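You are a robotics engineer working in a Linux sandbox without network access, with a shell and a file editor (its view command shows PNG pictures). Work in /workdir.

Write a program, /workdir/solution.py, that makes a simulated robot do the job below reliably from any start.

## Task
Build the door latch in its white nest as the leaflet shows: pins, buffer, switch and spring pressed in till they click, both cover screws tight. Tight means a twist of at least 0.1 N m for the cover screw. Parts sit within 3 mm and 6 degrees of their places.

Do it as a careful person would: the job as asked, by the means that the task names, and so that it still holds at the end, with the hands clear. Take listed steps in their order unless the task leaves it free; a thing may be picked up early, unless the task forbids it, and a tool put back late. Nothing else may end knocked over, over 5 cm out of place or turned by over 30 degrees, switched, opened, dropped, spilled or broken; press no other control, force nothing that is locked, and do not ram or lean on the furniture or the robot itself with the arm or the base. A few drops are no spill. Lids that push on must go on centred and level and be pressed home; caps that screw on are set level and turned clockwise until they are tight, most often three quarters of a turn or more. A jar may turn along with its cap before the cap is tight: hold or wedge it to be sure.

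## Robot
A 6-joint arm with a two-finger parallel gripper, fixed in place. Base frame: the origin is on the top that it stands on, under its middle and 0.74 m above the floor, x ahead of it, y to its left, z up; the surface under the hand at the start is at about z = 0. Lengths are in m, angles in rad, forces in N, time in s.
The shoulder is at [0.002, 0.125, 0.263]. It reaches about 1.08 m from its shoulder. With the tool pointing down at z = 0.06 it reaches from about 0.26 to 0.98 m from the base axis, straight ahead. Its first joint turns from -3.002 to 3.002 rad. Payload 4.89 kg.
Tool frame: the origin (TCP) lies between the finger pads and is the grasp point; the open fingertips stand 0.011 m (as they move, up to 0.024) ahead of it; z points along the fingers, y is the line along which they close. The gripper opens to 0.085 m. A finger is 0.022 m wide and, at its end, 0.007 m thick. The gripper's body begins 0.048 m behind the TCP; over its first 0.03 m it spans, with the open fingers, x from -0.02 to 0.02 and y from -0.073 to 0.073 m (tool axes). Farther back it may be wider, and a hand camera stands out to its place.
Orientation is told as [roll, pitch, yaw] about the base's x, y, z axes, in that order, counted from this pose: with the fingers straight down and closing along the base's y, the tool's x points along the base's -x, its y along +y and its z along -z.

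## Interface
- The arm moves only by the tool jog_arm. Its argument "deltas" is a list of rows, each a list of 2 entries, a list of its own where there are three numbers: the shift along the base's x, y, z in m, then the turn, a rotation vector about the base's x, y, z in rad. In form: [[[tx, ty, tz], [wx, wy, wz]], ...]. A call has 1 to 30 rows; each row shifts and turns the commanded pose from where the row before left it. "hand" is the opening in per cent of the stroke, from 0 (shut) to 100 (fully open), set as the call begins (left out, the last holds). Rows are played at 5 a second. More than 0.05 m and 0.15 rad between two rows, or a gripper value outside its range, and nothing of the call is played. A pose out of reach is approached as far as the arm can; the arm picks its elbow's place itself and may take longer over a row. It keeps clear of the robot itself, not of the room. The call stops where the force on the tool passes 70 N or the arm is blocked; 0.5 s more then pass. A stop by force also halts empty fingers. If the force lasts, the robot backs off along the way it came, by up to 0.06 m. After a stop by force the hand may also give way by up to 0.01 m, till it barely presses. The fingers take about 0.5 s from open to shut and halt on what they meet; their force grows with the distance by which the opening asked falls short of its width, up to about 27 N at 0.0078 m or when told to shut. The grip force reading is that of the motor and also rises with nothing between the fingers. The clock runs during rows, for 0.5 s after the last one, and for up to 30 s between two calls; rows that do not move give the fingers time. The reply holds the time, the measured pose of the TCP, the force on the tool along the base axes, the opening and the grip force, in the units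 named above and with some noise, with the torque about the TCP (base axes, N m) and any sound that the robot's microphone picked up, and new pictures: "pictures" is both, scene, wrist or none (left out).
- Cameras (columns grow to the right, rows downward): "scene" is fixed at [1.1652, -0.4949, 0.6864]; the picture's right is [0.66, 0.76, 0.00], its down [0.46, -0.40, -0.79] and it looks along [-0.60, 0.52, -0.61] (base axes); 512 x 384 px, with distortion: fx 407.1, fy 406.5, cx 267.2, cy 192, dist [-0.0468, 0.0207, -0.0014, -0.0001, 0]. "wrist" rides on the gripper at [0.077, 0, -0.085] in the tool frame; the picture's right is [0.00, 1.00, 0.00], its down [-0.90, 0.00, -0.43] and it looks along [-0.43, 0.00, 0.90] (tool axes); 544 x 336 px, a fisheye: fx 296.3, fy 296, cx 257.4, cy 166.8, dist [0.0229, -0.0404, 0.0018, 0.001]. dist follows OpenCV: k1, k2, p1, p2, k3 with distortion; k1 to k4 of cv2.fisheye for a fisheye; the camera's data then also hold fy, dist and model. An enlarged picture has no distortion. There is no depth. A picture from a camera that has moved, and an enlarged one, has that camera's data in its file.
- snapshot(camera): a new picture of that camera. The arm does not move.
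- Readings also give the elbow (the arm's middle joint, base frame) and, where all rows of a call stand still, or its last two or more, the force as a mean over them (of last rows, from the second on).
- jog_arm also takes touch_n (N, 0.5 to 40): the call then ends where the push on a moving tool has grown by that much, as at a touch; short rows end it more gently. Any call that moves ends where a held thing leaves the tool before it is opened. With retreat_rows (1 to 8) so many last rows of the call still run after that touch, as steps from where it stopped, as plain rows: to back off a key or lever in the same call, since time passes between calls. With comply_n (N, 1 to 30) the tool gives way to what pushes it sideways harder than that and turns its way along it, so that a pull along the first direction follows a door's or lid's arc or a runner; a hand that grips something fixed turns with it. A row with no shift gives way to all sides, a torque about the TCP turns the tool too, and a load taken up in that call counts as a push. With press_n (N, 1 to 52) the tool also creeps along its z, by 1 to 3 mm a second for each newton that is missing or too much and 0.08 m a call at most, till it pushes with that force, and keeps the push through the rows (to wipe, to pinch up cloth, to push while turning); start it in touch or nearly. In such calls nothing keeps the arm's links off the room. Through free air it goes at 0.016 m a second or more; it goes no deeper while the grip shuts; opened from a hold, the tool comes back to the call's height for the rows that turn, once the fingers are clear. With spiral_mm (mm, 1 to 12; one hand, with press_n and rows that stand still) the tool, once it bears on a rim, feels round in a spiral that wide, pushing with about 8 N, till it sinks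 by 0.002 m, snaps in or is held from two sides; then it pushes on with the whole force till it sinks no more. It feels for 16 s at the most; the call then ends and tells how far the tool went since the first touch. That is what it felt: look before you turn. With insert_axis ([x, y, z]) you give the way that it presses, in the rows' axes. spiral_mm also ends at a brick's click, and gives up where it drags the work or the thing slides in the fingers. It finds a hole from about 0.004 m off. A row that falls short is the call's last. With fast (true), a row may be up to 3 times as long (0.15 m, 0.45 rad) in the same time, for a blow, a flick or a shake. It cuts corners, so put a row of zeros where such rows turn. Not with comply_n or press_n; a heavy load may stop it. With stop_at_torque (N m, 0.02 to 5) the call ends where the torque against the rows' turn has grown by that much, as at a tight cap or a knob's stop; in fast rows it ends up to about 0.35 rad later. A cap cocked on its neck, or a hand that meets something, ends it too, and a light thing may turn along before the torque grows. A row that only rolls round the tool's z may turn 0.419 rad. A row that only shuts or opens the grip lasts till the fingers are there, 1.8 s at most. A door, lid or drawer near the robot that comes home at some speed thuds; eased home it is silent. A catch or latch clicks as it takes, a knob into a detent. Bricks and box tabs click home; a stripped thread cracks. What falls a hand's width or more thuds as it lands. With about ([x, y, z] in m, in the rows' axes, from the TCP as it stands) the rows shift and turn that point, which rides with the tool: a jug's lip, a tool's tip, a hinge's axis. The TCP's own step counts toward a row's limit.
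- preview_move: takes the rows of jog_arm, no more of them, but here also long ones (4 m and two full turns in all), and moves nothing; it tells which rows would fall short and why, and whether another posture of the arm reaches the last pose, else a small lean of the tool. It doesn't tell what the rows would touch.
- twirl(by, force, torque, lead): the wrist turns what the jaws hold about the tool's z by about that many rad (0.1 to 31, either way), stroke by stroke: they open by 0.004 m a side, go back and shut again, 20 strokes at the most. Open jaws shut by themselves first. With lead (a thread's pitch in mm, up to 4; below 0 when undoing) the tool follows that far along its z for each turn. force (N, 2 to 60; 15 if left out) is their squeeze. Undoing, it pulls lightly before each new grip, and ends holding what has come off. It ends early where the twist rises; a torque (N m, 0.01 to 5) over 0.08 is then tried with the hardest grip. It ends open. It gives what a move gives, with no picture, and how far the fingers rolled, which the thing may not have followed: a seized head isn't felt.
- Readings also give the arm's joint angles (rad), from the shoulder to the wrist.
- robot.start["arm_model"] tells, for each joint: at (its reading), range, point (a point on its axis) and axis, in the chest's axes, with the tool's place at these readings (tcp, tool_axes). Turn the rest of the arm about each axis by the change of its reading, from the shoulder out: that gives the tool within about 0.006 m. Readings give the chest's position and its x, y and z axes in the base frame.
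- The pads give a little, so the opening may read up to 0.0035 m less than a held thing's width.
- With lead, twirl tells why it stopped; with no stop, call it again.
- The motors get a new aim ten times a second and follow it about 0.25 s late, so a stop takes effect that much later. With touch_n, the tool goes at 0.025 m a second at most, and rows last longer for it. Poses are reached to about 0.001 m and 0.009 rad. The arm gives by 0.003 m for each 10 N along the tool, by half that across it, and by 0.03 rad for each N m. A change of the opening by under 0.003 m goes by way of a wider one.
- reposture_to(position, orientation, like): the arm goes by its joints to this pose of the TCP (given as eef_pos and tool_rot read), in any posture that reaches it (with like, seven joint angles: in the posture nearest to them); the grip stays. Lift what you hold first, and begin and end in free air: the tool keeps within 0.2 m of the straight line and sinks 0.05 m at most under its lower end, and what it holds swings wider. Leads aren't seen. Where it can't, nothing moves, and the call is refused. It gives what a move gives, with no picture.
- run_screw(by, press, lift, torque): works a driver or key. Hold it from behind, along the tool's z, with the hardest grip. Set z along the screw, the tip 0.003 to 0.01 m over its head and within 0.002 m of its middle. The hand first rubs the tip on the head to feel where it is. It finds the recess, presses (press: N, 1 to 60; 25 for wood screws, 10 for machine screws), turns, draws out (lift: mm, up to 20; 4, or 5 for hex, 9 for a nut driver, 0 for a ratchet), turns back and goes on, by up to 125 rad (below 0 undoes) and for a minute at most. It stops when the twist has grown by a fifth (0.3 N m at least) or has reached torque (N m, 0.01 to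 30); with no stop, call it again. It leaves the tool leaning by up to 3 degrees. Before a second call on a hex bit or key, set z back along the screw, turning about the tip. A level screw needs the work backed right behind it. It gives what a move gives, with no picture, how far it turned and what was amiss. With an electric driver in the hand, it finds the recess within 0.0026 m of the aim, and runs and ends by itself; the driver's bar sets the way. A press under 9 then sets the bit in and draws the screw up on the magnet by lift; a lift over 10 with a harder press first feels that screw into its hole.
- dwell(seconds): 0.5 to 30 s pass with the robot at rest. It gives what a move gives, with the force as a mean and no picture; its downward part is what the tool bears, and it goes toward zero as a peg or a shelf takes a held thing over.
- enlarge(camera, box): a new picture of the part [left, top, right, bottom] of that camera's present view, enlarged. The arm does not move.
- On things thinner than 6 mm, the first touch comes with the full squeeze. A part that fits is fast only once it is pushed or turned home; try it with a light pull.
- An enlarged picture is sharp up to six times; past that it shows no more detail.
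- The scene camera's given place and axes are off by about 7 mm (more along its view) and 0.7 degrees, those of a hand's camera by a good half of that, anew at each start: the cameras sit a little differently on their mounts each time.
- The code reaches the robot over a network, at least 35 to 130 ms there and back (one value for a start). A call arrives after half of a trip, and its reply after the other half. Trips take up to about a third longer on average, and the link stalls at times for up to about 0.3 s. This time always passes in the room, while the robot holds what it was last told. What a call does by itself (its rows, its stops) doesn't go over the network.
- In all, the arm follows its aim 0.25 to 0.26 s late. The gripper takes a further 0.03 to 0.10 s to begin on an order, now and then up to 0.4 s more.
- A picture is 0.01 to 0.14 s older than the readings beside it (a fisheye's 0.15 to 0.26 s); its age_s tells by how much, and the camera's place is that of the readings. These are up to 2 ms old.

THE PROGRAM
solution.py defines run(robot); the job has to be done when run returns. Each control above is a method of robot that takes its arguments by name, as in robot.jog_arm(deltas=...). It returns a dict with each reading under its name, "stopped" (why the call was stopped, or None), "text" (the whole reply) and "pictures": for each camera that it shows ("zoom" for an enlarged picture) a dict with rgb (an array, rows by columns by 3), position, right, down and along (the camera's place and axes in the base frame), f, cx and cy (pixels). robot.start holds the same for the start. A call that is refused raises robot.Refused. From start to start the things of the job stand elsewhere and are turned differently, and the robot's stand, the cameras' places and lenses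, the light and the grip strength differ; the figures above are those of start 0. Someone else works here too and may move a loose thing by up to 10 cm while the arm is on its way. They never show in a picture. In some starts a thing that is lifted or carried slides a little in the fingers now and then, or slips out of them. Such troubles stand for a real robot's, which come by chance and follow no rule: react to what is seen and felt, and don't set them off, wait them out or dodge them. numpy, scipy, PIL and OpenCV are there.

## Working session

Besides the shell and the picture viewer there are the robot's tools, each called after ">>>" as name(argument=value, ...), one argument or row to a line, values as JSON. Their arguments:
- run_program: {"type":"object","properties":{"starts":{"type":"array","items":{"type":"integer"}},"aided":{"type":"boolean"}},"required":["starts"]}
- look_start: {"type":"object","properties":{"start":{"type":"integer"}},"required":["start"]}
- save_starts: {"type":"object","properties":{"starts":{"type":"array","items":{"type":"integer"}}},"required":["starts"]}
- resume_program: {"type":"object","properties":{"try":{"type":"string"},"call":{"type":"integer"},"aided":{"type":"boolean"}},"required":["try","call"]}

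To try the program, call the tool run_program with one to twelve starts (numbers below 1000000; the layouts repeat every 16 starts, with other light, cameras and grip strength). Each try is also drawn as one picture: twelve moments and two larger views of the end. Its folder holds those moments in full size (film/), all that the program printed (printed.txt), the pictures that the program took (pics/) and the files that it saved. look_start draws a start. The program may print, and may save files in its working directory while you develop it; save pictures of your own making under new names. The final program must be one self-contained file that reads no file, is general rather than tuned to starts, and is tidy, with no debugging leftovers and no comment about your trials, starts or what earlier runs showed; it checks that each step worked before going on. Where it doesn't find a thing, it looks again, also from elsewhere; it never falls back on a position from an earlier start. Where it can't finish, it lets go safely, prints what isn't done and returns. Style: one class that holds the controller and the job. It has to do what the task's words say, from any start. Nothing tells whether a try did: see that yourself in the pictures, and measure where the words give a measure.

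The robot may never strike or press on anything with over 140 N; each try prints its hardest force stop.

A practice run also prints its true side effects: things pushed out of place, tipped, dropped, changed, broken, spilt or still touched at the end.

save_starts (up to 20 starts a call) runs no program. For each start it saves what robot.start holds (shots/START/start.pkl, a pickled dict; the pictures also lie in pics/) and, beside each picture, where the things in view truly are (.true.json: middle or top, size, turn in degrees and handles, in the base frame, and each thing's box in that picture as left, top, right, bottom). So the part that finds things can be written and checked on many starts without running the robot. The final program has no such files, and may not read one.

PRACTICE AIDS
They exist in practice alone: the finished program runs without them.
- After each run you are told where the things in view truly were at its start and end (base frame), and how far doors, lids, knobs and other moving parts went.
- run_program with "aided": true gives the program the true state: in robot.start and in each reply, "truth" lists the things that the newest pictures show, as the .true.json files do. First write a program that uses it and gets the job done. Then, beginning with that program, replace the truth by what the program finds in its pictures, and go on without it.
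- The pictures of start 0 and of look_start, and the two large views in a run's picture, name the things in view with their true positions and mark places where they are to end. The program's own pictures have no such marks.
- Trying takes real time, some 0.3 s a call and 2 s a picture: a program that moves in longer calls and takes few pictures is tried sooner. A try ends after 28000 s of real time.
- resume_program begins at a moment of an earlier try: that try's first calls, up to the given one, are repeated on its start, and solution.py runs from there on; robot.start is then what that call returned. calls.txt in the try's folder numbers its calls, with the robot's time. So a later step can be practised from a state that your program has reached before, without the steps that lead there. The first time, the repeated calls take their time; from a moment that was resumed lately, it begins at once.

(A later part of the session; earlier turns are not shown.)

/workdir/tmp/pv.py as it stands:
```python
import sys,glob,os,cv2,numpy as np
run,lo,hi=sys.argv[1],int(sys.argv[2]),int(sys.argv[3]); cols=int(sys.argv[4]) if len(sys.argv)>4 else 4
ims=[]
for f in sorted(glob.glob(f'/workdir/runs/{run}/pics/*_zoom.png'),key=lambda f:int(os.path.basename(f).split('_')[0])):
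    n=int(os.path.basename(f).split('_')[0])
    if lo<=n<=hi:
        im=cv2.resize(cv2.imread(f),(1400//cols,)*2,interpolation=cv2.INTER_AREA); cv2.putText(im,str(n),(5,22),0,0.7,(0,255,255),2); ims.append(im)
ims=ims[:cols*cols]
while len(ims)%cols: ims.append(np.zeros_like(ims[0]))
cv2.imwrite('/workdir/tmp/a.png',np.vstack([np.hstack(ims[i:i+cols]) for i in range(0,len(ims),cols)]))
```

```bash
cd /workdir; sed -n 861,1279p src/ctrl.py
```

```text
    def release(self):
        """Lets go and draws the hand up."""
        opening, self.lost, self.held = self.width + self.held.spare, self.tool @ self.held.where, None
        self.set_opening(opening)
        self.rise()

    def set_down(self, targets):
        """Sets the held part down at the handiest of these poses on the table, or else on whatever is under it."""
        obstacles, boxes = self.obstacles(), hand_boxes(self.width, self.width + self.held.spare)
        for target in sorted(targets, key=lambda where: self.hazard(self.carrying(where, 2), boxes, obstacles))[:3]:
            if self.travel(self.carrying(target, 20)):
                break
        self.feel(shifted(self.tool, -(lowest(self.held.shape, self.tool @ self.held.where) + 6) * UP), 3)
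        self.release()

    def free_spot(self, part=None):
        """A place on the table in easy reach, with room all round, and beyond it for a leaning hand."""
        spots = plan_grid(self.fixed["nest"].where @ flat(0, -30), 270, 180, 30).reshape(-1, 3)
        taken = self.obstacles(part)
        room = cKDTree(taken.fine[:, :2]).query(spots[:, :2])[0]
        beyond = cKDTree(taken.tall[:, :2]).query((spots + 200 * unit(spots))[:, :2])[0]
        stretch = np.abs(np.linalg.norm(spots, axis=1) - 480)
        return spots[np.argmax(np.minimum(room, 110) + np.minimum(beyond, 170) - stretch / 6)]

    def laid_out(self, shape, attitude, spot):
        """Poses in which a shape, turned like this, touches the table at a spot, with its foot to the robot."""
        poses = [shifted(where, (*(spot - apply(where, shape.middle))[:2], -lowest(shape, where)))
                 for where in spun(attitude, 12)]
        return [where for where in poses
                if abs(where[2, 2]) > 0.9 or abs(wrap(heading(where[:3, 2]) - heading(spot))) < 0.6]

    def put_aside(self):
        """Sets the held part down in the open, as it lay before."""
        self.rise()
        self.set_down(self.laid_out(self.held.shape, self.held.origin, self.free_spot()))

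    def restage(self, part):
        """Moves a part that cannot go to its place as it lies into the open, and sets it as upright as can be."""
        spot, shape = self.free_spot(part), part.shape
        least = part.where[2, 2] + (0.1 if np.linalg.norm(middle_of(part) - spot) < 50 else -0.3)
        ways = [(rest, holds(part.kind)) for rest in self.rests[part.kind][shape.round:]
                if rest[2, 2] > least and not 0.35 < rest[2, 2] < 0.95]
        if part.kind in FACES and part.where[2, 2] < -0.7:
            axes = [part.where[:3, :3] @ (np.cos(angle), np.sin(angle), 0) * (1, 1, 0)
                    for grip in GRIPS[part.kind] if grip.foot for angle in grip.angles]
            ways[:0] = [(pose(turn=angle * unit(axis)) @ part.where, holds(part.kind))
                        for angle in (2, 1.8) for axis in axes]
        if least > part.where[2, 2]:
            axis = unit(np.cross(part.where[:3, 2] + 0.01 * part.where[:3, 1], UP))
            ways += [(pose(turn=angle * axis) @ part.where, rough_holds(part)) for angle in (1.5, 1.1)]
        for attitude, options in ways + [(part.where, rough_holds(part))]:
            targets = [where @ spin for where in self.laid_out(shape, attitude, spot)
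                       for spin in spun(np.eye(4), 4 if shape.round else 1)]
            plan = self.plan(part, targets, options)
            if plan:
                if self.pick(part, plan):
                    self.set_down([plan.target])
                return
        self.misses += [middle_of(part)] * 2

    # ----- building -----

    def taken(self, step, target):
        """Whether the held part is on its guide."""
        return step.clicks and self.clicked or self.height_over(target) < step.taken

    def lower(self, step, target):
        """Carries the held part over its place and presses it down gently; True if its guide has taken it."""
        for _ in range(3):
            if not self.travel(self.carrying(target, step.entry + 14)):
                return False
            self.look_at_hold()
            if self.lean() > 0.25 or not -1.25 < self.width - self.held.width < 2.5:
                return False
            tolerance = 0.4 if step.kind in SMALL else 0.9
            if self.move(self.carrying(target, step.entry + 2.5), (tolerance, tolerance, 1.2)):
                self.press(step.push, 3 + int(step.entry / 3))
                if not self.taken(step, target):
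                    self.press(7, 3, spiral_mm=2.5)
                if self.taken(step, target):
                    return True
            self.rise(step.entry + 14 - self.height_over(target))
        return False

    def free_turn(self, target):
        """The longest clockwise turn that the hand is free to give the held thing: its first pose and its angle."""
        obstacles = self.obstacles(near=target[:3, 3])
        boxes = hand_boxes(self.held.width, self.held.width + self.held.spare)
        spins = [target @ spin for spin in spun(np.eye(4), 24)][::-1]
        free = [self.clearance(self.carrying(spin, 0), boxes, obstacles) > 0.4 for spin in spins]
        runs = [list(itertools.takewhile(lambda k: free[k % 24], range(first, first + 19))) for first in range(24)]
        run = max(runs, key=len) or [23]
        return spins[run[0]], np.radians(15) * (len(run) - 1)

    def helix(self, start, angle, step, lead=0.0):
        """The tool's poses as the held thing turns clockwise about its own foot, and sinks by `lead` in a turn.

        The steps are shorter for a leaning hand, which the whole arm must swing round."""
        foot, step = (start @ self.held.where)[:3, 3], step / (1 + 4 * angle_between(start[:3, 2], -UP))
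        return [shifted(turned(start, -part * UP, foot), -part / (2 * np.pi) * lead * UP)
                for part in np.linspace(0, angle, int(abs(angle) / step) + 2)[1:]]

    def press_home(self, part, step):
        """Presses on a part with the fingertips; gives how far it stands above its place."""
        self.opening = step.straddle
        boxes = hand_boxes(step.straddle, step.straddle)
        top = apply(part.where, step.top) + tip_reach(step.straddle) * UP
        obstacles = self.obstacles(part, top)

        def merit(tool):
            return min(self.clearance(tool, boxes, obstacles), 3) - np.linalg.norm(rotvec(tool @ inv(self.tool))) / 9

        tool = max((shifted(spin, top) for spin in spun(FINGERS_DOWN, 24)), key=merit)
        if not self.travel(shifted(tool, 32 * UP)):
            return np.inf
        self.move(shifted(tool, 14 * UP))
        self.feel(shifted(tool, -3 * UP), 4)
        self.press(15 if step.clicks else 6, 6)
        excess = self.tool[2, 3] - tool[2, 3]
        self.rise()
        return excess

    def inspect(self, kind, target, heights):
        """Looks for a part on its guide, at about these heights over its place; gives its pose, or None."""
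        shape, others = self.shapes[kind], [(t.shape, t.where) for t in self.built if t.where is not target]
        guesses = [shifted(target, height * UP) @ flat(0, 0, 0, turn)
                   for height in heights for turn in ((0,) if shape.round else (0, 0.1, -0.1))]
        views = [self.look(apply(target, shape.hull), 10)]
        while True:
            fits = [fit(shape, where, views, (0.5, 0.5, 1, 0.02, 0.02, 1e-3 if shape.round else 0.06), others=others)
                    for where in guesses]
            found = max(fits, key=lambda item: item.agreement + 0.04 * (item is fits[0]))
            off = inv(target) @ found.where
            seen = found.agreement > 0.5 and np.linalg.norm(off[:2, 3]) < 2.5
            if seen and abs(heading(off[:3, 0])) < 0.04 or len(views) == 3 or not self.go_to_see(
                    apply(target, shape.middle), 175 + shape.radius, (0.35, 0.1), avoid=views):
                return found.where if seen else None
            views.append(self.look(apply(target, shape.hull), 10))

    def sits(self, step, target, home):
        """Checks a part that has been let go at its place, and presses it home unless it is known to be there."""
        part = self.thing(step.kind, target)
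        for presses in range(3):
            home = self.clicked if step.clicks else home
            where = self.inspect(step.kind, target, (0,) if home else np.arange(0, step.taken + 4, 2))
            if where is None and self.clicks <= len(self.snapped()):
                return False
            self.lost = target if where is None else where
            turn = 0 if part.shape.round else heading((inv(target) @ self.lost)[:3, 0])
            if abs(turn) > np.radians(5) and not (step.clicks and home):
                return False
            if home or step.kind == "screw":
                part.where, self.lost = target @ flat(0, 0, 0, turn), None
                self.built.append(part)
                return True
            home = presses < 2 and abs(self.press_home(part, step)) < 1.2
        return False

    def snapped(self):
        """The built parts that are held by a click, each with its step."""
        return [(part, step) for part, step in zip(self.built, STEPS) if step.clicks]

    def secure(self):
        """Presses on the parts that had clicked in, the last one first, while one of them has popped out."""
        parts = self.snapped()
        for part, step in parts[::-1]:
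            if self.clicks < len(parts):
                self.press_home(part, step)
        if self.clicks < len(parts):
            raise Unfinished("a part that has popped out would not click in again")
        self.clicks = len(parts)

    def set_in(self, step, target):
        """Sets the held part into its place and makes sure that it sits; True if it does."""
        self.clicked = False
        target, span = self.free_turn(target) if step.kind == "screw" else (target, 0)
        try:
            if not self.lower(step, target):
                self.put_aside()
                return False
            if span:
                self.jog(self.helix(self.tool, span, 0.145), 2, press_n=3, insert_axis=DOWN)
            elif step.clicks and step.kind != "switch" and not self.clicked:
                self.press(10)
                if not self.clicked:
                    self.press(10, 3, spiral_mm=2.5)
            home = self.height_over(target) < 1 and self.lean() < 0.045
            self.release()
        except Slipped as slip:
            if np.linalg.norm((slip.args[0] - target[:3, 3])[:2]) > 70:
                raise
            self.rise()
            home, self.lost = False, target
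        return self.sits(step, shifted(target, -span / (2 * np.pi) * PITCH * UP), home)

    def install(self, step):
        """Does one step of the leaflet, and begins it again wherever the part gets away."""
        seats = [self.seat(step) @ spin for spin in spun(np.eye(4), 24 if self.shapes[step.kind].round else 1)]
        options = switch_holds() if step.kind == "switch" else [h for h in holds(step.kind) if h.tool[2, 2] < 0]
        self.failures, self.misses, self.deadline = [], [], self.reply["clock"] + PATIENCE
        for attempt in range(12):
            part = self.find(step.kind, 0.8 if attempt else 0.66)
            plan = self.plan(part, seats, options, step.short)
            try:
                if plan is None:
                    self.restage(part)
                elif self.pick(part, plan):
                    if self.set_in(step, plan.target):
                        return self.secure()
                    self.failures.append(plan.target @ plan.hold.tool)
            except Slipped as slip:
                self.rise()
                self.search(step.kind, slip.args[0], 0)
        raise Unfinished(f"the {step.kind} would not go in")

    # ----- the screwdriver -----

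    def fit_block(self, views, centre):
        """The best fit of the screwdriver's block near a point."""
        block, driver, fits = self.shapes["block"], self.shapes["driver"], []
        for _, where in match(block, spun(np.eye(4), 120)[:60], views, centre, 75, 2, BLOCK_TOP)[:4]:
            standing = views[-1].tool @ self.held.where if self.held else where @ flat(0, 0, TIP_IN_BLOCK)
            fits.append(fit(block, where, views, (4, 4, 1e-3, 1e-5, 1e-5, 0.05), (5, 4, 3, 2, 1.5, 1, 1),
                            others=[(driver, standing)]))
        return max(fits, key=agreement_of)

    def find_block(self):
        """Finds the screwdriver's block from close by; True if it did."""
        for _ in range(1 if self.held else 3):
            stand, views = self.fixed.get("tool"), []
            for aside in ((170, -170) if self.held else (0, 0)) if stand else ():
                if self.go_to_see(apply(stand.where, (0, 0, 60)), 380, (0.6, 0.4, 0.8), avoid=views, aside=aside):
                    views.append(self.look(apply(stand.where, self.shapes["block"].hull), 40))
            found = views and self.fit_block(views, stand.where[:3, 3])
            if found and found.agreement > 0.55:
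                stand.where = found.where
                return True
            if not self.held:
                scene = make_view(self.robot.snapshot(camera="scene")["pictures"]["scene"])
                self.find_furniture(self.overview(WHOLE_TABLE) + [scene])
        return False

    def take_driver(self):
        """Draws the screwdriver out of its block."""
        for _ in range(4):
            if not self.find_block():
                raise Unfinished("the screwdriver was not found")
            rest = self.fixed["tool"].where @ flat(0, 0, TIP_IN_BLOCK)
            obstacles = self.obstacles(self.fixed["tool"], rest[:3, 3])
            ends, boxes = (rest, shifted(rest, 72 * UP)), hand_boxes(42, 66)
            cost, hold = min(((hold.cost + sum(self.hazard(end @ hold.tool, boxes, obstacles) for end in ends), hold)
                              for hold in driver_holds()), key=first_of)
            if cost == np.inf:
                break
            self.opening = hold.width + 22
            grasp = rest @ hold.tool
            with contextlib.suppress(Slipped):
                if self.travel(shifted(grasp, 70 * UP)) and self.close_on("driver", grasp, hold):
                    self.held.spare = 20
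                    self.jog(self.line(self.tool, shifted(self.tool, 70 * UP), 9), 2)
                    self.rise(15)
                    self.fixed["tool"].shape = self.shapes["block"]
                    return
            self.rise(70)
        raise Unfinished("the screwdriver could not be taken")

    def return_driver(self):
        """Stands the screwdriver in its block again."""
        for attempt in range(4):
            if attempt:
                self.find_block()
            block = self.fixed["tool"].where @ flat(0, 0, TIP_IN_BLOCK)
            rest = block @ flat(0, 0, 0, np.pi * (block[:3, 0] @ self.held.origin[:3, 0] < 0))
            if not self.travel(self.raised(self.carrying(rest, BLOCK_TOP + 15), 0)):
                continue
            self.look_at_hold()
            self.move(self.carrying(rest, BLOCK_TOP), (1, 1, 2))
            stands = not self.feel(self.carrying(rest, -6), 5, 5)
            if self.height_over(rest) > 20:
                self.press(7, 3, spiral_mm=6)
                stands = not self.feel(self.carrying(rest, -6), 5, 5)
            if stands and -3.5 < self.height_over(rest) < 20:
                self.release()
                self.rise(30)
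                self.fixed["tool"].shape = self.shapes["tool"]
                return
            self.rise(BLOCK_TOP + 15 - self.height_over(rest))
        raise Unfinished("the screwdriver would not go back into its block")

    def gauge_tip(self, spot):
        """Finds where the bit's tip is, by a touch on a flat place and a look."""
        if not self.travel(self.carrying(spot, 30)):
            raise Unfinished("the screwdriver could not be brought to the latch")
        self.look_at_hold()
        self.feel(self.carrying(spot, -12), 3)
        self.press(5, 3)
        self.held.where = inv(self.tool) @ shifted(self.tool @ self.held.where, -self.height_over(spot) * UP)
        self.rise(24)
        self.look_at_hold(gauged=True)

    def twist(self):
        """The torque, in N m, with which the screw holds against the bit."""
        lever = (self.tool @ self.held.where - self.tool)[:3, 3] / 1000
        return self.reply["torque"][2] - np.cross(lever, self.force)[2]

    def swept(self, first):
        """How far the held thing has turned clockwise from a pose."""
        return (0.3 - heading((inv(first) @ self.tool @ self.held.where)[:3, 0])) % (2 * np.pi) - 0.3

    def engage(self, first, level):
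        """Sets the bit into the screw's recess, where its tip should come to `level`; gives the height that it has."""
        for attempt, offset in enumerate((0, 0, 2, -2, 0)):
            self.move(self.carrying(first @ flat(offset, 0), level + RECESS + 2.5), (0.7, 0.7, 1.5))
            self.press(7, 4)
            if attempt == 4 and self.height_over(first) > level + 1.4:
                self.press(7, 3, spiral_mm=2.5)
            height = self.height_over(first)
            if height < level + 1.4:
                break
            self.rise(22)
            self.look_at_hold()
        return height

    def stroke(self, first, span):
        """Turns the screw that the bit bears on till `span` past its first pose; True once it is tight."""
        if self.jog(self.helix(self.tool, span, 0.3, PITCH), fast=True, stop_at_torque=0.1):
            return False
        for _ in range(int((span + 0.1 - self.swept(first)) / 0.14)):
            self.jog(self.helix(self.tool, 0.14, 0.145), 3, press_n=12, insert_axis=DOWN)
            if self.twist() > TIGHT:
                return True
        return False

    def drive(self, screw):
        """Runs a screw down, stroke by stroke of the wrist, till it is tight with its head on the cover."""
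        latch = self.fixed["nest"].where @ flat(0, 0, NEST_TOP)
        head = flat(*screw.where[:2, 3], latch[2, 3] + HEAD_TOP)
        inward = 16 * unit((latch - head)[:3, 3] @ latch[:3, 0] * latch[:3, 0])
        level = apply(screw.where, (0, 0, 16))[2] - head[2, 3] - RECESS
        for _ in range(7):
            if self.sagging():
                self.return_driver()
                self.take_driver()
            first, span = self.free_turn(head)
            span = (span + 0.01) // (np.pi / 2) * np.pi / 2
            if not span:
                break
            self.gauge_tip(shifted(first, inward + (COVER_TOP - HEAD_TOP) * UP))
            for count in range(int(60 / span)):
                height = self.engage(first, level)
                if not max(level - 1.4 if count else -9, -RECESS - 1.2) < height < level + 1.4:
                    level += (height > level and not count) * 1.0
                    break
                level = max(height - span / (2 * np.pi) * PITCH, -RECESS)
                tight = self.stroke(first, span)
                if tight and height < 2 - RECESS:
                    screw.where = shifted(head, -16 * UP)
                    self.rise(30)
                    return
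                if tight or self.sagging():
                    break
                lifted = shifted(self.tool, 8 * UP)
                self.jog([lifted] * 2 + self.helix(lifted, -self.swept(first), 0.4), 1, fast=True)
            self.rise(30)
        raise Unfinished("a screw could not be tightened")

    def sagging(self):
        """Whether the screwdriver has slid so far in the fingers that it should be gripped anew."""
        return (self.held.where - self.held.meant)[2, 3] > 16

    def tighten_screws(self):
        self.take_driver()
        try:
            for screw in self.built[-2:]:
                self.drive(screw)
            self.return_driver()
        except Slipped:
            raise Unfinished("the screwdriver slipped out of the hand") from None

    # ----- the job -----

    def check(self):
        """Makes sure that nothing has popped out, and that the cover and the screws' heads are down."""
        self.secure()
        self.go_to_see(apply(self.fixed["nest"].where, (0, 0, NEST_TOP)), 230)
        for part in self.built[-3:]:
            if self.inspect(part.kind, part.where, (0,)) is None:
                raise Unfinished(f"the {part.kind} is not seen in its place")

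    def finish(self):
        """Puts away whatever is in the hand and draws the arm clear; failing its block, the driver is laid down."""
        with contextlib.suppress(Slipped):
            if self.held and self.held.kind == "driver":
                self.rise()
                try:
                    self.return_driver()
                except Unfinished:
                    self.held.origin = pose(turn=(0, 1.2, 0)) @ FINGERS_DOWN @ self.held.where
            if self.held:
                self.put_aside()
        self.rise(60)

    def build(self):
        """Does the whole job; whatever stops it, the hand is emptied and the rest is reported."""
        jobs = [("finding the parts", self.survey),
                *[(f"setting in the {step.kind}", functools.partial(self.install, step)) for step in STEPS],
                ("tightening the screws", self.tighten_screws), ("the last check", self.check),
                ("clearing away", self.finish)]
        while jobs:
            try:
                jobs[0][1]()
            except Exception as trouble:
                print(f"Stopped: {trouble}. Not done: {', '.join(name for name, _ in jobs)}.")
                with contextlib.suppress(self.robot.Refused):
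                    self.finish()
                return
            jobs.pop(0)
        print("The latch is built and both screws are tight.")
```

```bash
cd /workdir; head -c 1500 runs/045_start121/calls.txt; echo; echo ...; ls runs/045_start121/pics | head -8; ls runs/045_start121/pics | grep png | tr '\n' ' '; cat runs/045_start121/pics/$(ls runs/045_start121/pics | grep zoom.json | head -1)
```

```text
1 1.7 s jog_arm
2 5.7 s jog_arm
3 5.8 s enlarge
4 10.6 s jog_arm
5 10.7 s enlarge
6 13.8 s jog_arm
7 13.8 s enlarge
8 16.7 s jog_arm
9 16.8 s enlarge
10 21.9 s jog_arm
11 22.0 s enlarge
12 25.0 s jog_arm
13 25.1 s enlarge
14 28.6 s jog_arm
15 28.7 s enlarge
16 31.6 s jog_arm
17 31.7 s enlarge
18 37.3 s jog_arm
19 37.4 s enlarge
20 44.8 s jog_arm
21 44.9 s enlarge
22 48.7 s jog_arm
23 48.8 s enlarge
24 51.5 s jog_arm
25 51.6 s enlarge
26 55.5 s jog_arm
27 55.5 s enlarge
28 63.2 s jog_arm
29 63.3 s enlarge
30 66.8 s jog_arm
31 66.9 s enlarge
32 100.7 s jog_arm
33 100.8 s enlarge
34 105.7 s jog_arm
35 105.7 s enlarge
36 107.4 s jog_arm
37 109.6 s jog_arm
38 110.8 s jog_arm
39 112.0 s jog_arm
40 113.1 s jog_arm
41 114.3 s jog_arm
42 115.5 s jog_arm
43 116.7 s jog_arm
44 117.9 s jog_arm
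45 119.1 s jog_arm
46 120.2 s jog_arm
47 121.6 s jog_arm
48 123.2 s jog_arm
49 127.3 s jog_arm
50 127.3 s enlarge
51 132.4 s jog_arm
52 134.2 s jog_arm
53 135.4 s jog_arm
54 137.2 s jog_arm
55 137.2 s enlarge
56 140.4 s jog_arm
57 142.2 s jog_arm
58 144.3 s jog_arm
59 146.1 s jog_arm
60 147.9 s jog_arm
61 148.0 s enlarge
62 151.8 s jog_arm
63 151.8 s enlarge
64 156.8 s jog_arm
65 156.9 s enlarge
66 163.1 s jog_arm
67 163.2 s enlarge
68 165.0 s jog_arm
69 167.2 s jog_arm
70 168.3 s jog_arm
71 169.7 s jog_arm
72 171.1 s jog_arm
73 172.9 s jog_arm
74 176.4 s jog_arm
75 176.4 s enlarge
76 179.9 s jog_arm
77 181.0 s jog_arm
78 182.4 s jog_arm
79 184.4 s jog_arm
80 186.2 s jog_arm
81 186.3 s enlarge
82 1
...
000_scene.json
000_scene.png
000_wrist.json
000_wrist.png
004_zoom.json
004_zoom.png
006_zoom.json
006_zoom.png
000_scene.png 000_wrist.png 004_zoom.png 006_zoom.png 009_zoom.png 011_zoom.png 014_zoom.png 016_zoom.png 019_zoom.png 021_zoom.png 024_zoom.png 027_zoom.png 029_zoom.png 032_zoom.png 034_zoom.png 037_zoom.png 039_zoom.png 042_zoom.png 044_zoom.png 063_zoom.png 069_zoom.png 076_zoom.png 079_zoom.png 081_zoom.png 084_zoom.png 093_zoom.png 100_zoom.png 102_zoom.png 105_zoom.png 107_zoom.png 109_zoom.png 112_zoom.png 114_zoom.png 117_zoom.png 127_zoom.png 133_zoom.png 135_zoom.png 137_zoom.png 140_zoom.png 147_zoom.png 160_zoom.png 163_zoom.png 165_zoom.png 167_zoom.png 176_zoom.png 183_zoom.png 190_zoom.png 193_zoom.png 195_zoom.png 197_zoom.png 212_zoom.png 214_zoom.png 217_zoom.png 229_zoom.png 231_zoom.png 234_zoom.png 246_zoom.png 249_zoom.png 251_zoom.png 264_zoom.png 266_zoom.png 269_zoom.png 277_zoom.png 283_zoom.png 285_zoom.png 288_zoom.png 297_zoom.png 304_zoom.png 306_zoom.png 308_zoom.png 310_zoom.png 312_zoom.png 322_zoom.png 329_zoom.png 336_zoom.png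 344_zoom.png 346_zoom.png 348_zoom.png 351_zoom.png 359_zoom.png 365_zoom.png 371_zoom.png 374_zoom.png 376_zoom.png 382_zoom.png 384_zoom.png 386_zoom.png 389_zoom.png 396_zoom.png 402_zoom.png 408_zoom.png 416_zoom.png 418_zoom.png 421_zoom.png 423_zoom.png 425_zoom.png 428_zoom.png 435_zoom.png 441_zoom.png 443_zoom.png 447_zoom.png 449_zoom.png 451_zoom.png 453_zoom.png 463_zoom.png 469_zoom.png 471_zoom.png 474_zoom.png 476_zoom.png 478_zoom.png 481_zoom.png 487_zoom.png 492_zoom.png 500_zoom.png 502_zoom.png 504_zoom.png 506_zoom.png 508_zoom.png 511_zoom.png 517_zoom.png 522_zoom.png 524_zoom.png 526_zoom.png 528_zoom.png 530_zoom.png 533_zoom.png 541_zoom.png 547_zoom.png 549_zoom.png 551_zoom.png 553_zoom.png 555_zoom.png 558_zoom.png 564_zoom.png 570_zoom.png 572_zoom.png 574_zoom.png 576_zoom.png 578_zoom.png 580_zoom.png 590_zoom.png 596_zoom.png 598_zoom.png 600_zoom.png 602_zoom.png 604_zoom.png 608_zoom.png 616_zoom.png 622_zoom.png {"position": [0.4735, 0.2615, 0.4401], "right": [-0.1969, 0.9804, 0.0018], "down": [0.9508, 0.1904, 0.2446], "along": [0.2395, 0.0499, -0.9697], "f": 802.1, "cx": 276.4, "cy": 461.9, "age_s": 0.191}
```

```bash
cd /workdir; python3 tmp/pv.py 045_start121 329 428 5; cp tmp/a.png tmp/b.png; python3 tmp/pv.py 045_start121 435 533 5; cp tmp/a.png tmp/c.png;  python3 tmp/pv.py 045_start121 541 622 5
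```

```text
(no output)
```

View /workdir/tmp/b.png

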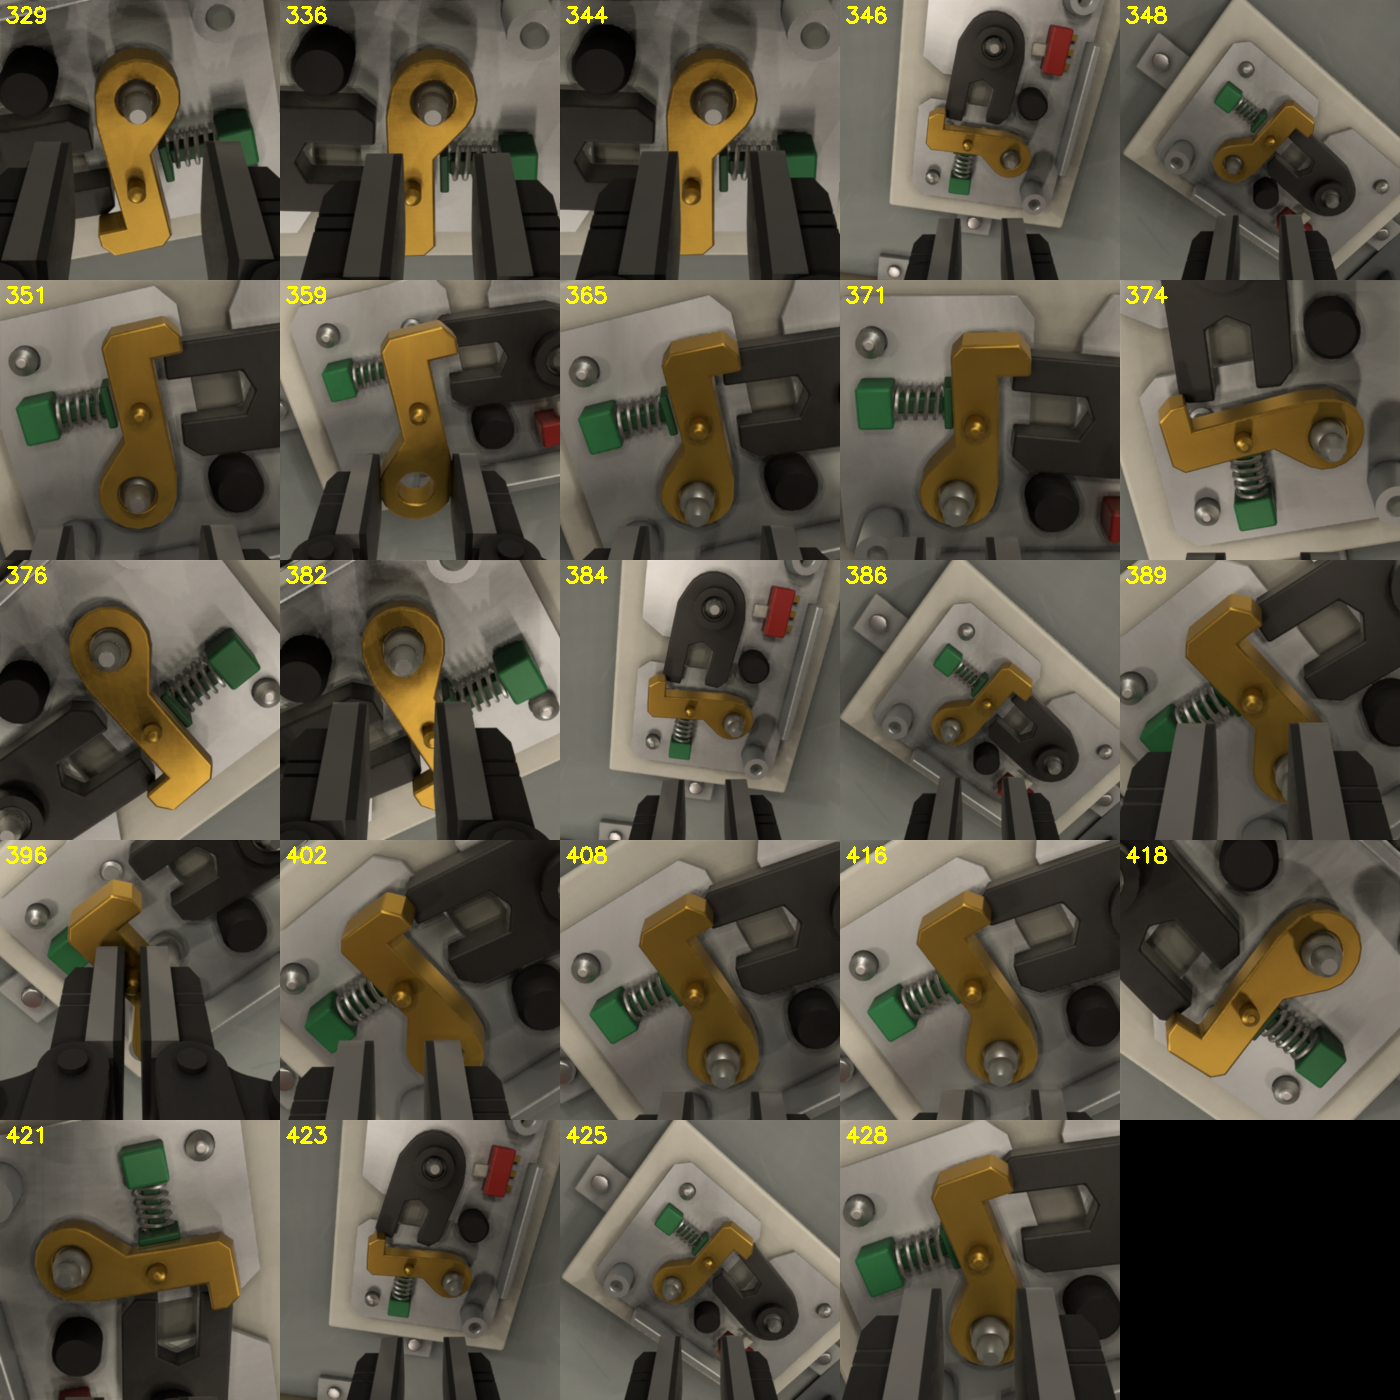

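View /workdir/tmp/c.png

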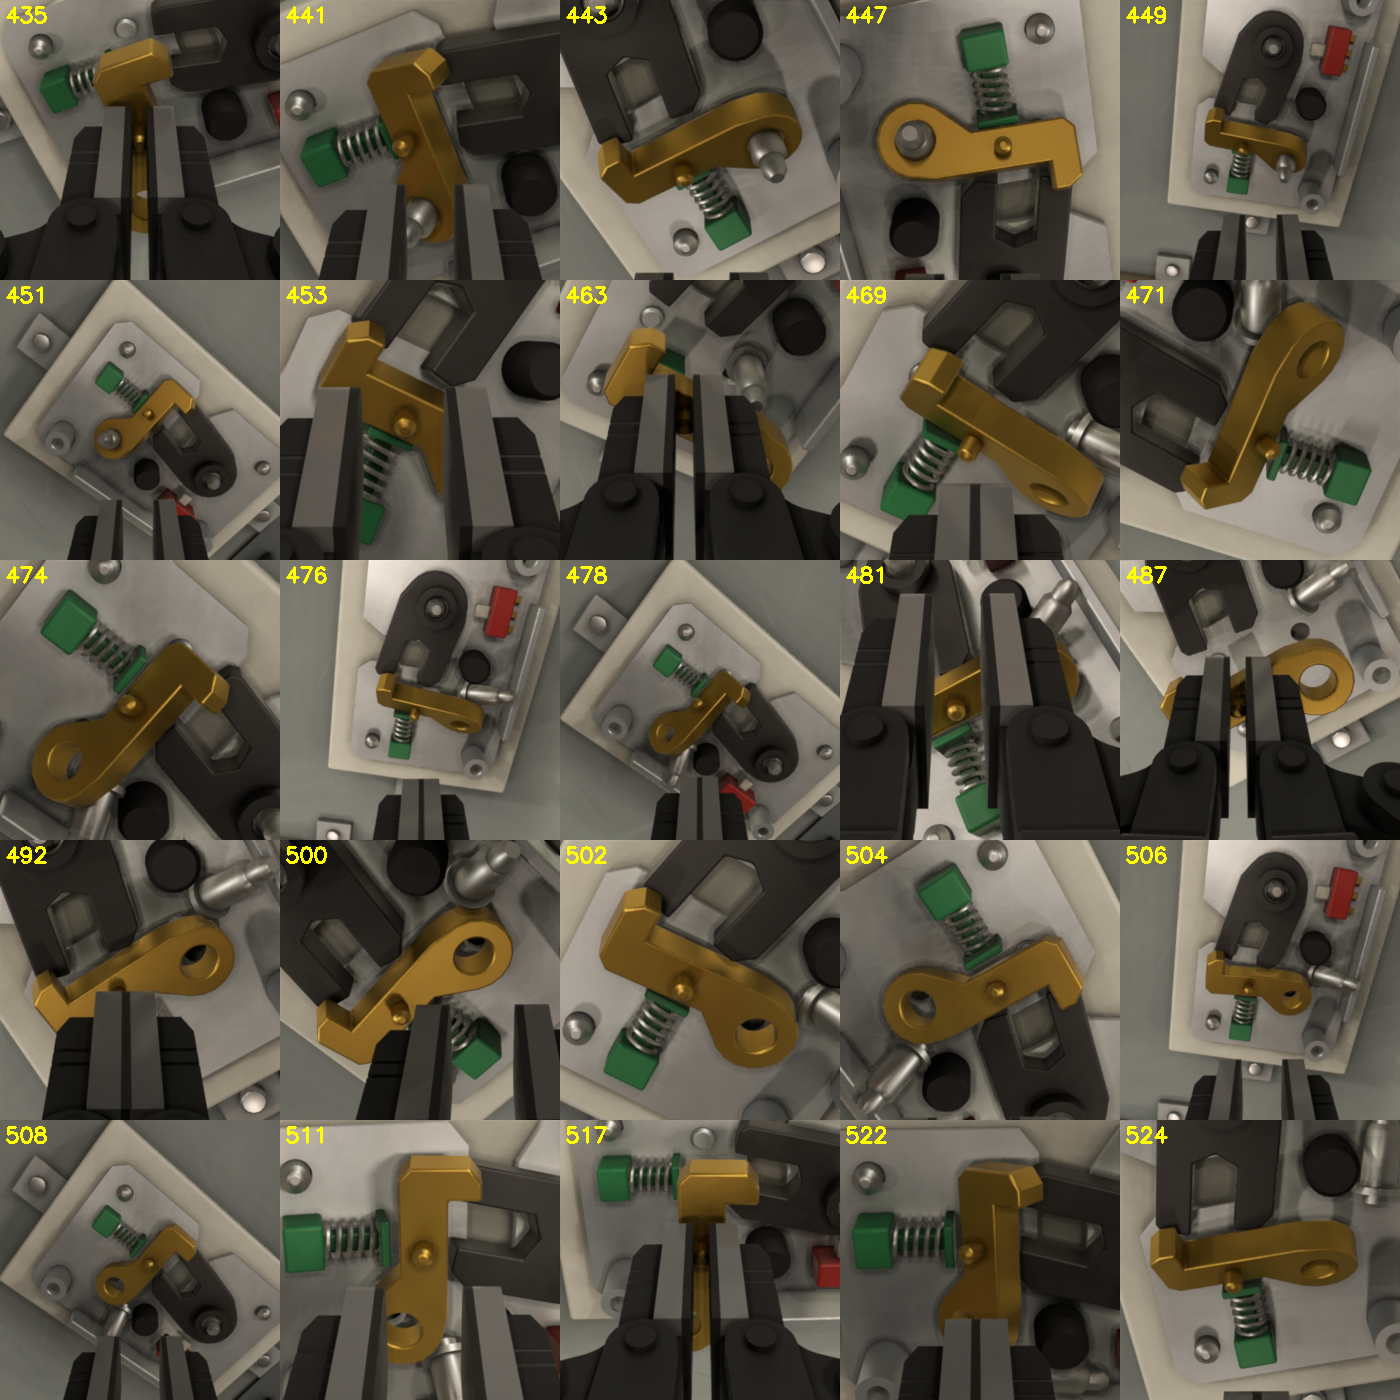

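```bash
cd /workdir; python3 tmp/pv.py 045_start121 277 329 4; cat src/parts.py
```

```text
from vision import *

# ---------------------------------------------------------------------------
# The kit.  Each part's frame is parallel to the latch's when the part is in place.
# ---------------------------------------------------------------------------

NEST_TOP = 20
PLATE = 3.9
DOWELS = ((-52, -28), (52, -30))
PIVOTS = ((-26, -8), (28, 10))
POSTS = ((-52, 28), (52, 28))
TRAY_TOP, BUSH_TOP, BLOCK_TOP = 14, 26, 70
COVER_TOP, HEAD_TOP, THREAD, PITCH, RECESS = 25.8, 30, 6, 1, 2.4
TIP_IN_BLOCK = 6
TRAY_HOLES = ((-64, 23, 4.4), (-64, -23, 4.4), (-20, 23, 3.6), (-20, -23, 3.6), (36, -23, 3.6))
BUSHES = ((24, 23), (62, 23))
LEAFLET_UP = pose(turn=np.full(3, 2 * np.pi / 3 / np.sqrt(3)))
BUFFER_HOLE, SWITCH_HOLE, SPRING_HOLE = (0, 17), (-28, 23), (50, -14)


def kit_shapes():
    stub = [(1.9, 0), (2.7, 0.8), (2.7, 3.75)]
    plate = [(-65, -36), (-59, -42), (-14, -42), (-7, -31), (-7, -4), (0, 0), (7, -4), (7, -36), (12, -42),
             (59, -42), (65, -36), (65, 36), (59, 42), (-59, 42), (-65, 36)]
    holes = ([(*p, 4.15) for p in DOWELS] + [(*p, 3.95) for p in PIVOTS]
             + [(*p, 3.1) for p in (BUFFER_HOLE, SWITCH_HOLE, SPRING_HOLE)])
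    cover = [(-61, 33), (-58, 36), (58, 36), (61, 33), (61, 19), (40, -1), (20, -1), (12, 3), (-8, 3),
             (-17, -18), (-36, -18), (-61, 19)]
    claw = [(2, 15.8), (33, 15.8), (37.8, 11.8), (37.8, 5.2), (20, 5.2), (16.7, -1), (20, -7.2), (40.3, -7.2),
            (40.3, -14.8), (38.2, -16.8), (2, -16.8)] + ring(0, 0, 14.8, 250, 110, 11)
    pawl = [(-11.7, -4), (-11.6, -36.9), (-19.4, -36.9), (-19.4, -41), (-16.5, -44.6), (-3, -44.6), (0, -42),
            (0, -15.7)] + ring(0, 0, 10.8, -36, 160, 14)
    lever = [(-3.4, 9.3), (1.6, 9.6), (49.1, -15.4), (53.9, -20.3), (51.9, -28.2), (44, -31), (3.9, -12.9),
             (-1.1, -28.9), (-8.1, -30.8), (-12, -27.8), (-9.9, 0), (-8.1, 5.7)]
    pad = [(-11, -38), (11, -38)] + ring(7, -4, 4, 0, 90, 5) + ring(-7, -4, 4, 90, 180, 5)
    backing = [(0, -6), (12, -6), (14, -10), (14, -38), (18, -43), (31, -46), (62, -92), (0, -92)]
    links = [(0, -39), (13, -39), (14, -92), (0, -92)]

    def tabs(x):
        return [piece for side in (-1, 1) for piece in (
            block(*sorted((side * x, side * (x + 22))), -11.7, 11.7, 0, 3.5),
            lathe(side * (x + 12), 0, [(4.7, 3.5), (4.7, 6.5)]))]

    return {
        "nest": solid(block(-78, 78, -55, 55, 0, 17.8), block(-75, 75, -52, 52, 0, NEST_TOP, seen=False), *tabs(78),
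                      *[lathe(*p, [(3.95, NEST_TOP), (3.95, 26.7), (2, 29.6)]) for p in DOWELS], spacing=1.5),
        "tray": solid(block(-84, 84, -44, 44, 0, TRAY_TOP, TRAY_HOLES), *tabs(84),
                      *[lathe(*p, [(4.5, TRAY_TOP), (4.5, BUSH_TOP)], 3.2) for p in BUSHES], spacing=1.5),
        "tool": solid(block(-52.5, 52.5, -35, 35, 0, BLOCK_TOP), block(-21, 21, -21, 21, 100, 226),
                      block(-16, 16, -32, 32, BLOCK_TOP, 114, seen=False), spacing=4),
        "block": solid(block(-52.5, 52.5, -35, 35, 0, BLOCK_TOP, [(0, 0, 5.3)]), spacing=2),
        "driver": solid(lathe(0, 0, [(0.5, 0), (2.7, 4), (2.7, 13), (3.4, 13.5), (3.4, 45)]),
                        block(-21.35, 21.35, -13, 13, 125.1, 189.45),
                        block(-20.5, 20.5, -20.5, 20.5, 110, 220, seen=False),
                        block(-4.5, 4.5, -31.5, 31.5, 98, 106, seen=False), spacing=1.5),
        "finger": solid(block(0, 6.8, -38, 0, -11, 11), prism(backing, -8, 8), prism(links, -18, 18), spacing=3),
        "stand": solid(block(-150, 150, -230, 150, 0, 85), lathe(60, 0, [(76, 85), (60, 330)]), spacing=6),
        "leaflet": solid(prism([(-96.5, 0), (96.5, 0), (38.5, 265)], -210, 210), spacing=5),
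        "frame": solid(prism(plate, 0, PLATE, holes), block(-34, 34, 38.6, 42, PLATE, 20.1),
                       *[lathe(*p, [(6.5, PLATE), (6.5, 23)], 3.25) for p in POSTS],
                       *[lathe(*p, [(4, PLATE), (4, 5), (2.8, 5.8)]) for p in ((-13, -20), (22, -25))], spacing=1.3),
        "pin": solid(lathe(0, 0, [(2.8, 0), (3.8, 1), (3.8, 3.7), (7, 3.7), (7, 5.7), (5, 5.7), (5, 20.6),
                                  (3.55, 22.4), (3.55, 26.3), (2, 29.2)]), spacing=0.6),
        "buffer": solid(lathe(0, 0, stub + [(7.5, 3.75), (7.5, 15.75), (6, 17.75)]), spacing=0.6),
        "switch": solid(lathe(0, 0, stub), block(-10.75, 10.75, -4.75, 4.75, 3.8, 16.4),
                        block(-1.8, 3.8, -11.7, -4.75, 7.9, 13.4), spacing=0.7),
        "spring": solid(lathe(0, 0, stub), block(-4.8, 4.8, -5.8, 5.8, 4.1, 15.8),
                        block(-21.4, -19.3, -5.8, 5.8, 4, 16), block(-19.3, -4.8, -4, 4, 6.3, 14.3, seen=False),
                        spacing=0.7),
        "claw": solid(prism(claw, 0, 9.85, [(0, 0, 5.35)]), lathe(0, 0, [(9, 9.85), (9, 16.1)], 5.35)),
        "pawl": solid(prism(pawl, 0, 9.85, [(0, 0, 5.45)]), lathe(-5.9, -24, [(2.5, 9.85), (2.5, 14.7), (1.2, 15.9)])),
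        "lever": solid(prism(lever, 0, 5.75, [(0, 0, 5.35), (-6, -24, 3.1)]),
                       lathe(46, -23.2, [(6, 5.75), (6, 18.7), (5.3, 19.6)])),
        "cover": solid(prism(cover, 0, 2.8, [(*p, 3.6) for p in POSTS] + [(*p, 4) for p in PIVOTS]),
                       block(-19.8, 11.8, 14.3, 19.8, 2.8, 16.6), spacing=1.3),
        "screw": solid(lathe(0, 0, [(2.2, 0), (2.9, 0.8), (2.9, 12), (5.5, 12), (5.5, 14.5), (4.2, 16)]), spacing=0.5),
    }


def grip(point, angles, width, cost=0.0, foot=None):
    """A way to hold a part: a point just under the top of the gripped faces and the headings of the closing line.

    `foot` is the height at which the same faces can be held from below."""
    return Bag(point=point, angles=np.radians(angles), width=width, cost=cost, foot=foot)


ALONG_X, ALONG_Y, ALL_ROUND = (0, 180), (90, 270), range(0, 360, 20)
GRIPS = {
    "frame": [grip((0, 40.3, 14.5), ALONG_Y, 3.4)] + [grip((*p, 20), ALL_ROUND, 13, 12) for p in POSTS],
    "pin": [grip((0, 0, 18), (90,), 10)],
    "buffer": [grip((0, 0, 13.5), (90,), 15, foot=6.5)],
    "switch": [grip((1, -3.5, 11.3), ALONG_Y, 16.5, 3), grip((0, 0, 12.5), ALONG_X, 21.5, foot=7)],
    "spring": [grip((0, 0, 14), ALONG_Y, 11.6, foot=7), grip((-8.3, 0, 13.5), ALONG_X, 26.2, 6, foot=7)],
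    "claw": [grip((0, 0, 15.3), ALL_ROUND, 18), grip((12, -0.5, 7.5), ALONG_Y, 32.6, 2, foot=2.5)],
    "pawl": [grip((0, 0, 7.5), (-20, -12, 160, 168), 21.6, foot=2.5),
             grip((-5.8, -26, 7.5), ALONG_X, 11.6, 1, foot=2.5), grip((-5.9, -24, 13.5), ALL_ROUND, 5, 6)],
    "lever": [grip((24, -12.1, 4), (64, 244), 17.4, foot=2), grip((46, -23.2, 16), ALL_ROUND, 12, 6)],
    "cover": [grip((-4, 17.05, 14), ALONG_Y, 5.5), grip((-4, 17.05, 14), ALONG_X, 31.6, 6)],
    "screw": [grip((0, 0, 14.5), (90,), 11), grip((0, 0, 7), (90,), 5.8, 15, foot=4)],
}
HUES = {"pawl": (0.22, 0.75), "lever": (-0.5, -0.46), "switch": (0.85, 0.03), "spring": (-0.48, 0.27),
        "tray": (0.12, 0.19), "block": (0.28, 0.34), "tool": (1.07, 0.09)}
FACES = {"frame": PLATE, "cover": 2.8, "claw": 9.85, "pawl": 9.85, "lever": 5.75}
SHANKS = {"pin": (3.8, 3.7), "buffer": (2.7, 3.75), "screw": (2.9, 12)}
SMALL = ("switch", "spring", "buffer", "pin", "screw")


def step(kind, place, entry, taken, top, straddle=0.0, clicks=False, yaw=0.0, push=6.0, short=0.0):
    """A step of the leaflet: a part and its place on the frame.

    `entry` above that place it first meets its guide, and below `taken` the guide has it.  It is lowered
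    with the force `push`; the fingers must have room round it down to `short` above its place.
    `top` is where the fingertips, `straddle` apart, can press on it."""
    return Bag(kind=kind, seat=flat(*place, np.radians(yaw)), entry=entry, taken=taken, top=top, straddle=straddle,
               clicks=clicks, push=push, short=short)


STEPS = [
    step("frame", (0, 0, 0), 9.6, 4.5, (0, 12, PLATE), push=4),
    *[step("pin", (*pivot, 0.2), 3.7, 2.4, (0, 0, 29.2), clicks=True) for pivot in PIVOTS],
    step("buffer", (*BUFFER_HOLE, 0.2), 3.7, 2.4, (0, 0, 17.75), clicks=True),
    step("switch", (*SWITCH_HOLE, 0.2), 3.7, 2.7, (0, 0, 16.4), clicks=True, short=12),
    step("spring", (*SPRING_HOLE, 0.2), 3.7, 2.4, (0, 0, 15.8), clicks=True),
    step("claw", (*PIVOTS[0], 6), 23.4, 8, (0, 0, 16.1), 13, push=4, short=5),
    step("pawl", (*PIVOTS[1], 6), 23.4, 7.5, (0, 0, 9.85), 13, yaw=-1, push=4, short=6.5),
    step("lever", (*PIVOTS[1], 16), 13.4, 3.5, (0, 0, 5.75), 13, push=4),
    step("cover", (0, 0, 23), 6.4, 2.5, (-4, 17, 16.6), push=4),
    *[step("screw", (*post, 14 + THREAD), 5.8, 1.5, (0, 0, 16), push=4) for post in POSTS],
]

# ---------------------------------------------------------------------------
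# The hand.
# ---------------------------------------------------------------------------

FINGERS_DOWN = np.diag([-1.0, 1.0, -1.0, 1.0])
STROKE = 85.0
POLE = np.array([[-88.0, -176.0, 0.0, 25.0]])  # x, y, z and radius of the pole on the robot's stand


def tip_reach(opening):
    """How far the fingertips stand ahead of the tool's origin."""
    return np.sqrt(57.5 ** 2 - (opening / 2 - 5.5) ** 2) - 33.3


def hand_boxes(inner, outer):
    """Boxes (low, high, margin) round the hand's half at y > 0 while it opens from inner to outer."""
    tip = tip_reach(inner)
    return [(np.array(low, float), np.array(high, float), margin) for low, high, margin in (
        ((-11, inner / 2, -30), (11, outer / 2 + 7, tip), 0),
        ((-7.5, inner / 2, -30), (7.5, outer / 2 + 14, tip - 4.5), 0),
        ((-14, inner / 2, -48), (14, outer / 2 + 40, tip - 34), 1),
        ((-20, 0, -80), (20, 73, -48), 2),
        ((-42, 0, -200), (42, 62, -78), 2),
        ((20, 0, -115), (100, 26, -68), 2))]


def hold_at(point, angle, width, pitch, depth, side=0.0, cost=0.0, spare=4.5, slack=2.5):
    """The tool's pose, in a thing's frame, with its fingertips `depth` past a point and `side` beside it.

    The fingers should shut to within `slack` of the width, and open by `spare` to let go."""
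    tail = pose(turn=(0, pitch, 0)) @ FINGERS_DOWN @ pose((side, 0, depth - tip_reach(width)))
    return Bag(tool=flat(*point, angle - np.pi / 2) @ tail, width=width, cost=cost, spare=spare, slack=slack)


@functools.cache
def holds(kind):
    """All the ways to hold a part by a pair of its faces, the best first."""
    found = []
    for grip, pitch, depth, side in itertools.product(
            GRIPS[kind], np.radians((0, 10, -10, 20, -20, 30, -30, 45, -45, 60, -60, 75, -75, 90, -90)),
            (9, 7, 5, 4, 3, 2, 1.2, 0.5), (0, 4, -4, 8, -8)):
        cost = grip.cost + 8 * abs(pitch) + 4 * np.exp(-depth / 2.5) + (side / 6) ** 2 - depth / 20
        for angle in grip.angles:
            found.append(hold_at(grip.point, angle, grip.width, pitch, depth, side, cost))
            if grip.foot:
                below = (*grip.point[:2], grip.foot)
                found.append(hold_at(below, angle, grip.width, pitch + np.pi, depth, side, cost + 20))
    return sorted(found, key=lambda hold: hold.cost)


def rough_holds(part):
    """Pinches of a part just as it lies, whatever faces they meet; the narrow and deep ones first."""
    centre, cloud = apply(part.where, part.shape.centre), apply(part.where, part.shape.cloud)
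    found = []
    for angle, pitch, depth, side in itertools.product(
            np.radians(range(0, 360, 15)), np.radians((0, 20, -20, 40, 60)), (6, 3, 0, -3), (0, 8, -8)):
        tips = hold_at(centre, angle, 0, pitch, depth + tip_reach(0), side).tool
        met = apply(inv(tips), cloud)
        met = met[(np.abs(met[:, 0]) < 11.5) & (met[:, 2] < 0.5)]
        if len(met) > 9 and np.ptp(met[:, 1]) < 70 and met[:, 2].min() < -3:
            width, middle = np.ptp(met[:, 1]), centre + (met[:, 1].min() + met[:, 1].max()) / 2 * tips[:3, 1]
            cost = width / 3 + 4 * abs(pitch) + (side / 6) ** 2 - depth / 2
            found.append(hold_at(middle, angle, width, pitch, depth, side, cost, 9, width))
            found[-1].tool = inv(part.where) @ found[-1].tool
    return sorted(found, key=lambda hold: hold.cost)


def switch_holds():
    """The holds that fit between the switch's neighbours: the front halves of its ends between the pads' corners."""
    return [hold_at((0, 0, 11.2), angle, 21.5, 0, 0, side, spare=3.2) for angle, side in ((0, -11), (np.pi, 11))]


def driver_holds():
    """The ways to hold the screwdriver from behind; best are those from which the camera sees the bit."""
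    return sorted((hold_at((0, 0, 192), angle, width, pitch, 22, cost=cost + max(-20 * pitch, 50 * pitch))
                   for angles, width, cost in ((ALONG_Y, 42, 0), (ALONG_X, 42.5, 20)) for angle in np.radians(angles)
                   for pitch in np.radians(range(-36, 37, 4))), key=lambda hold: hold.cost)
```

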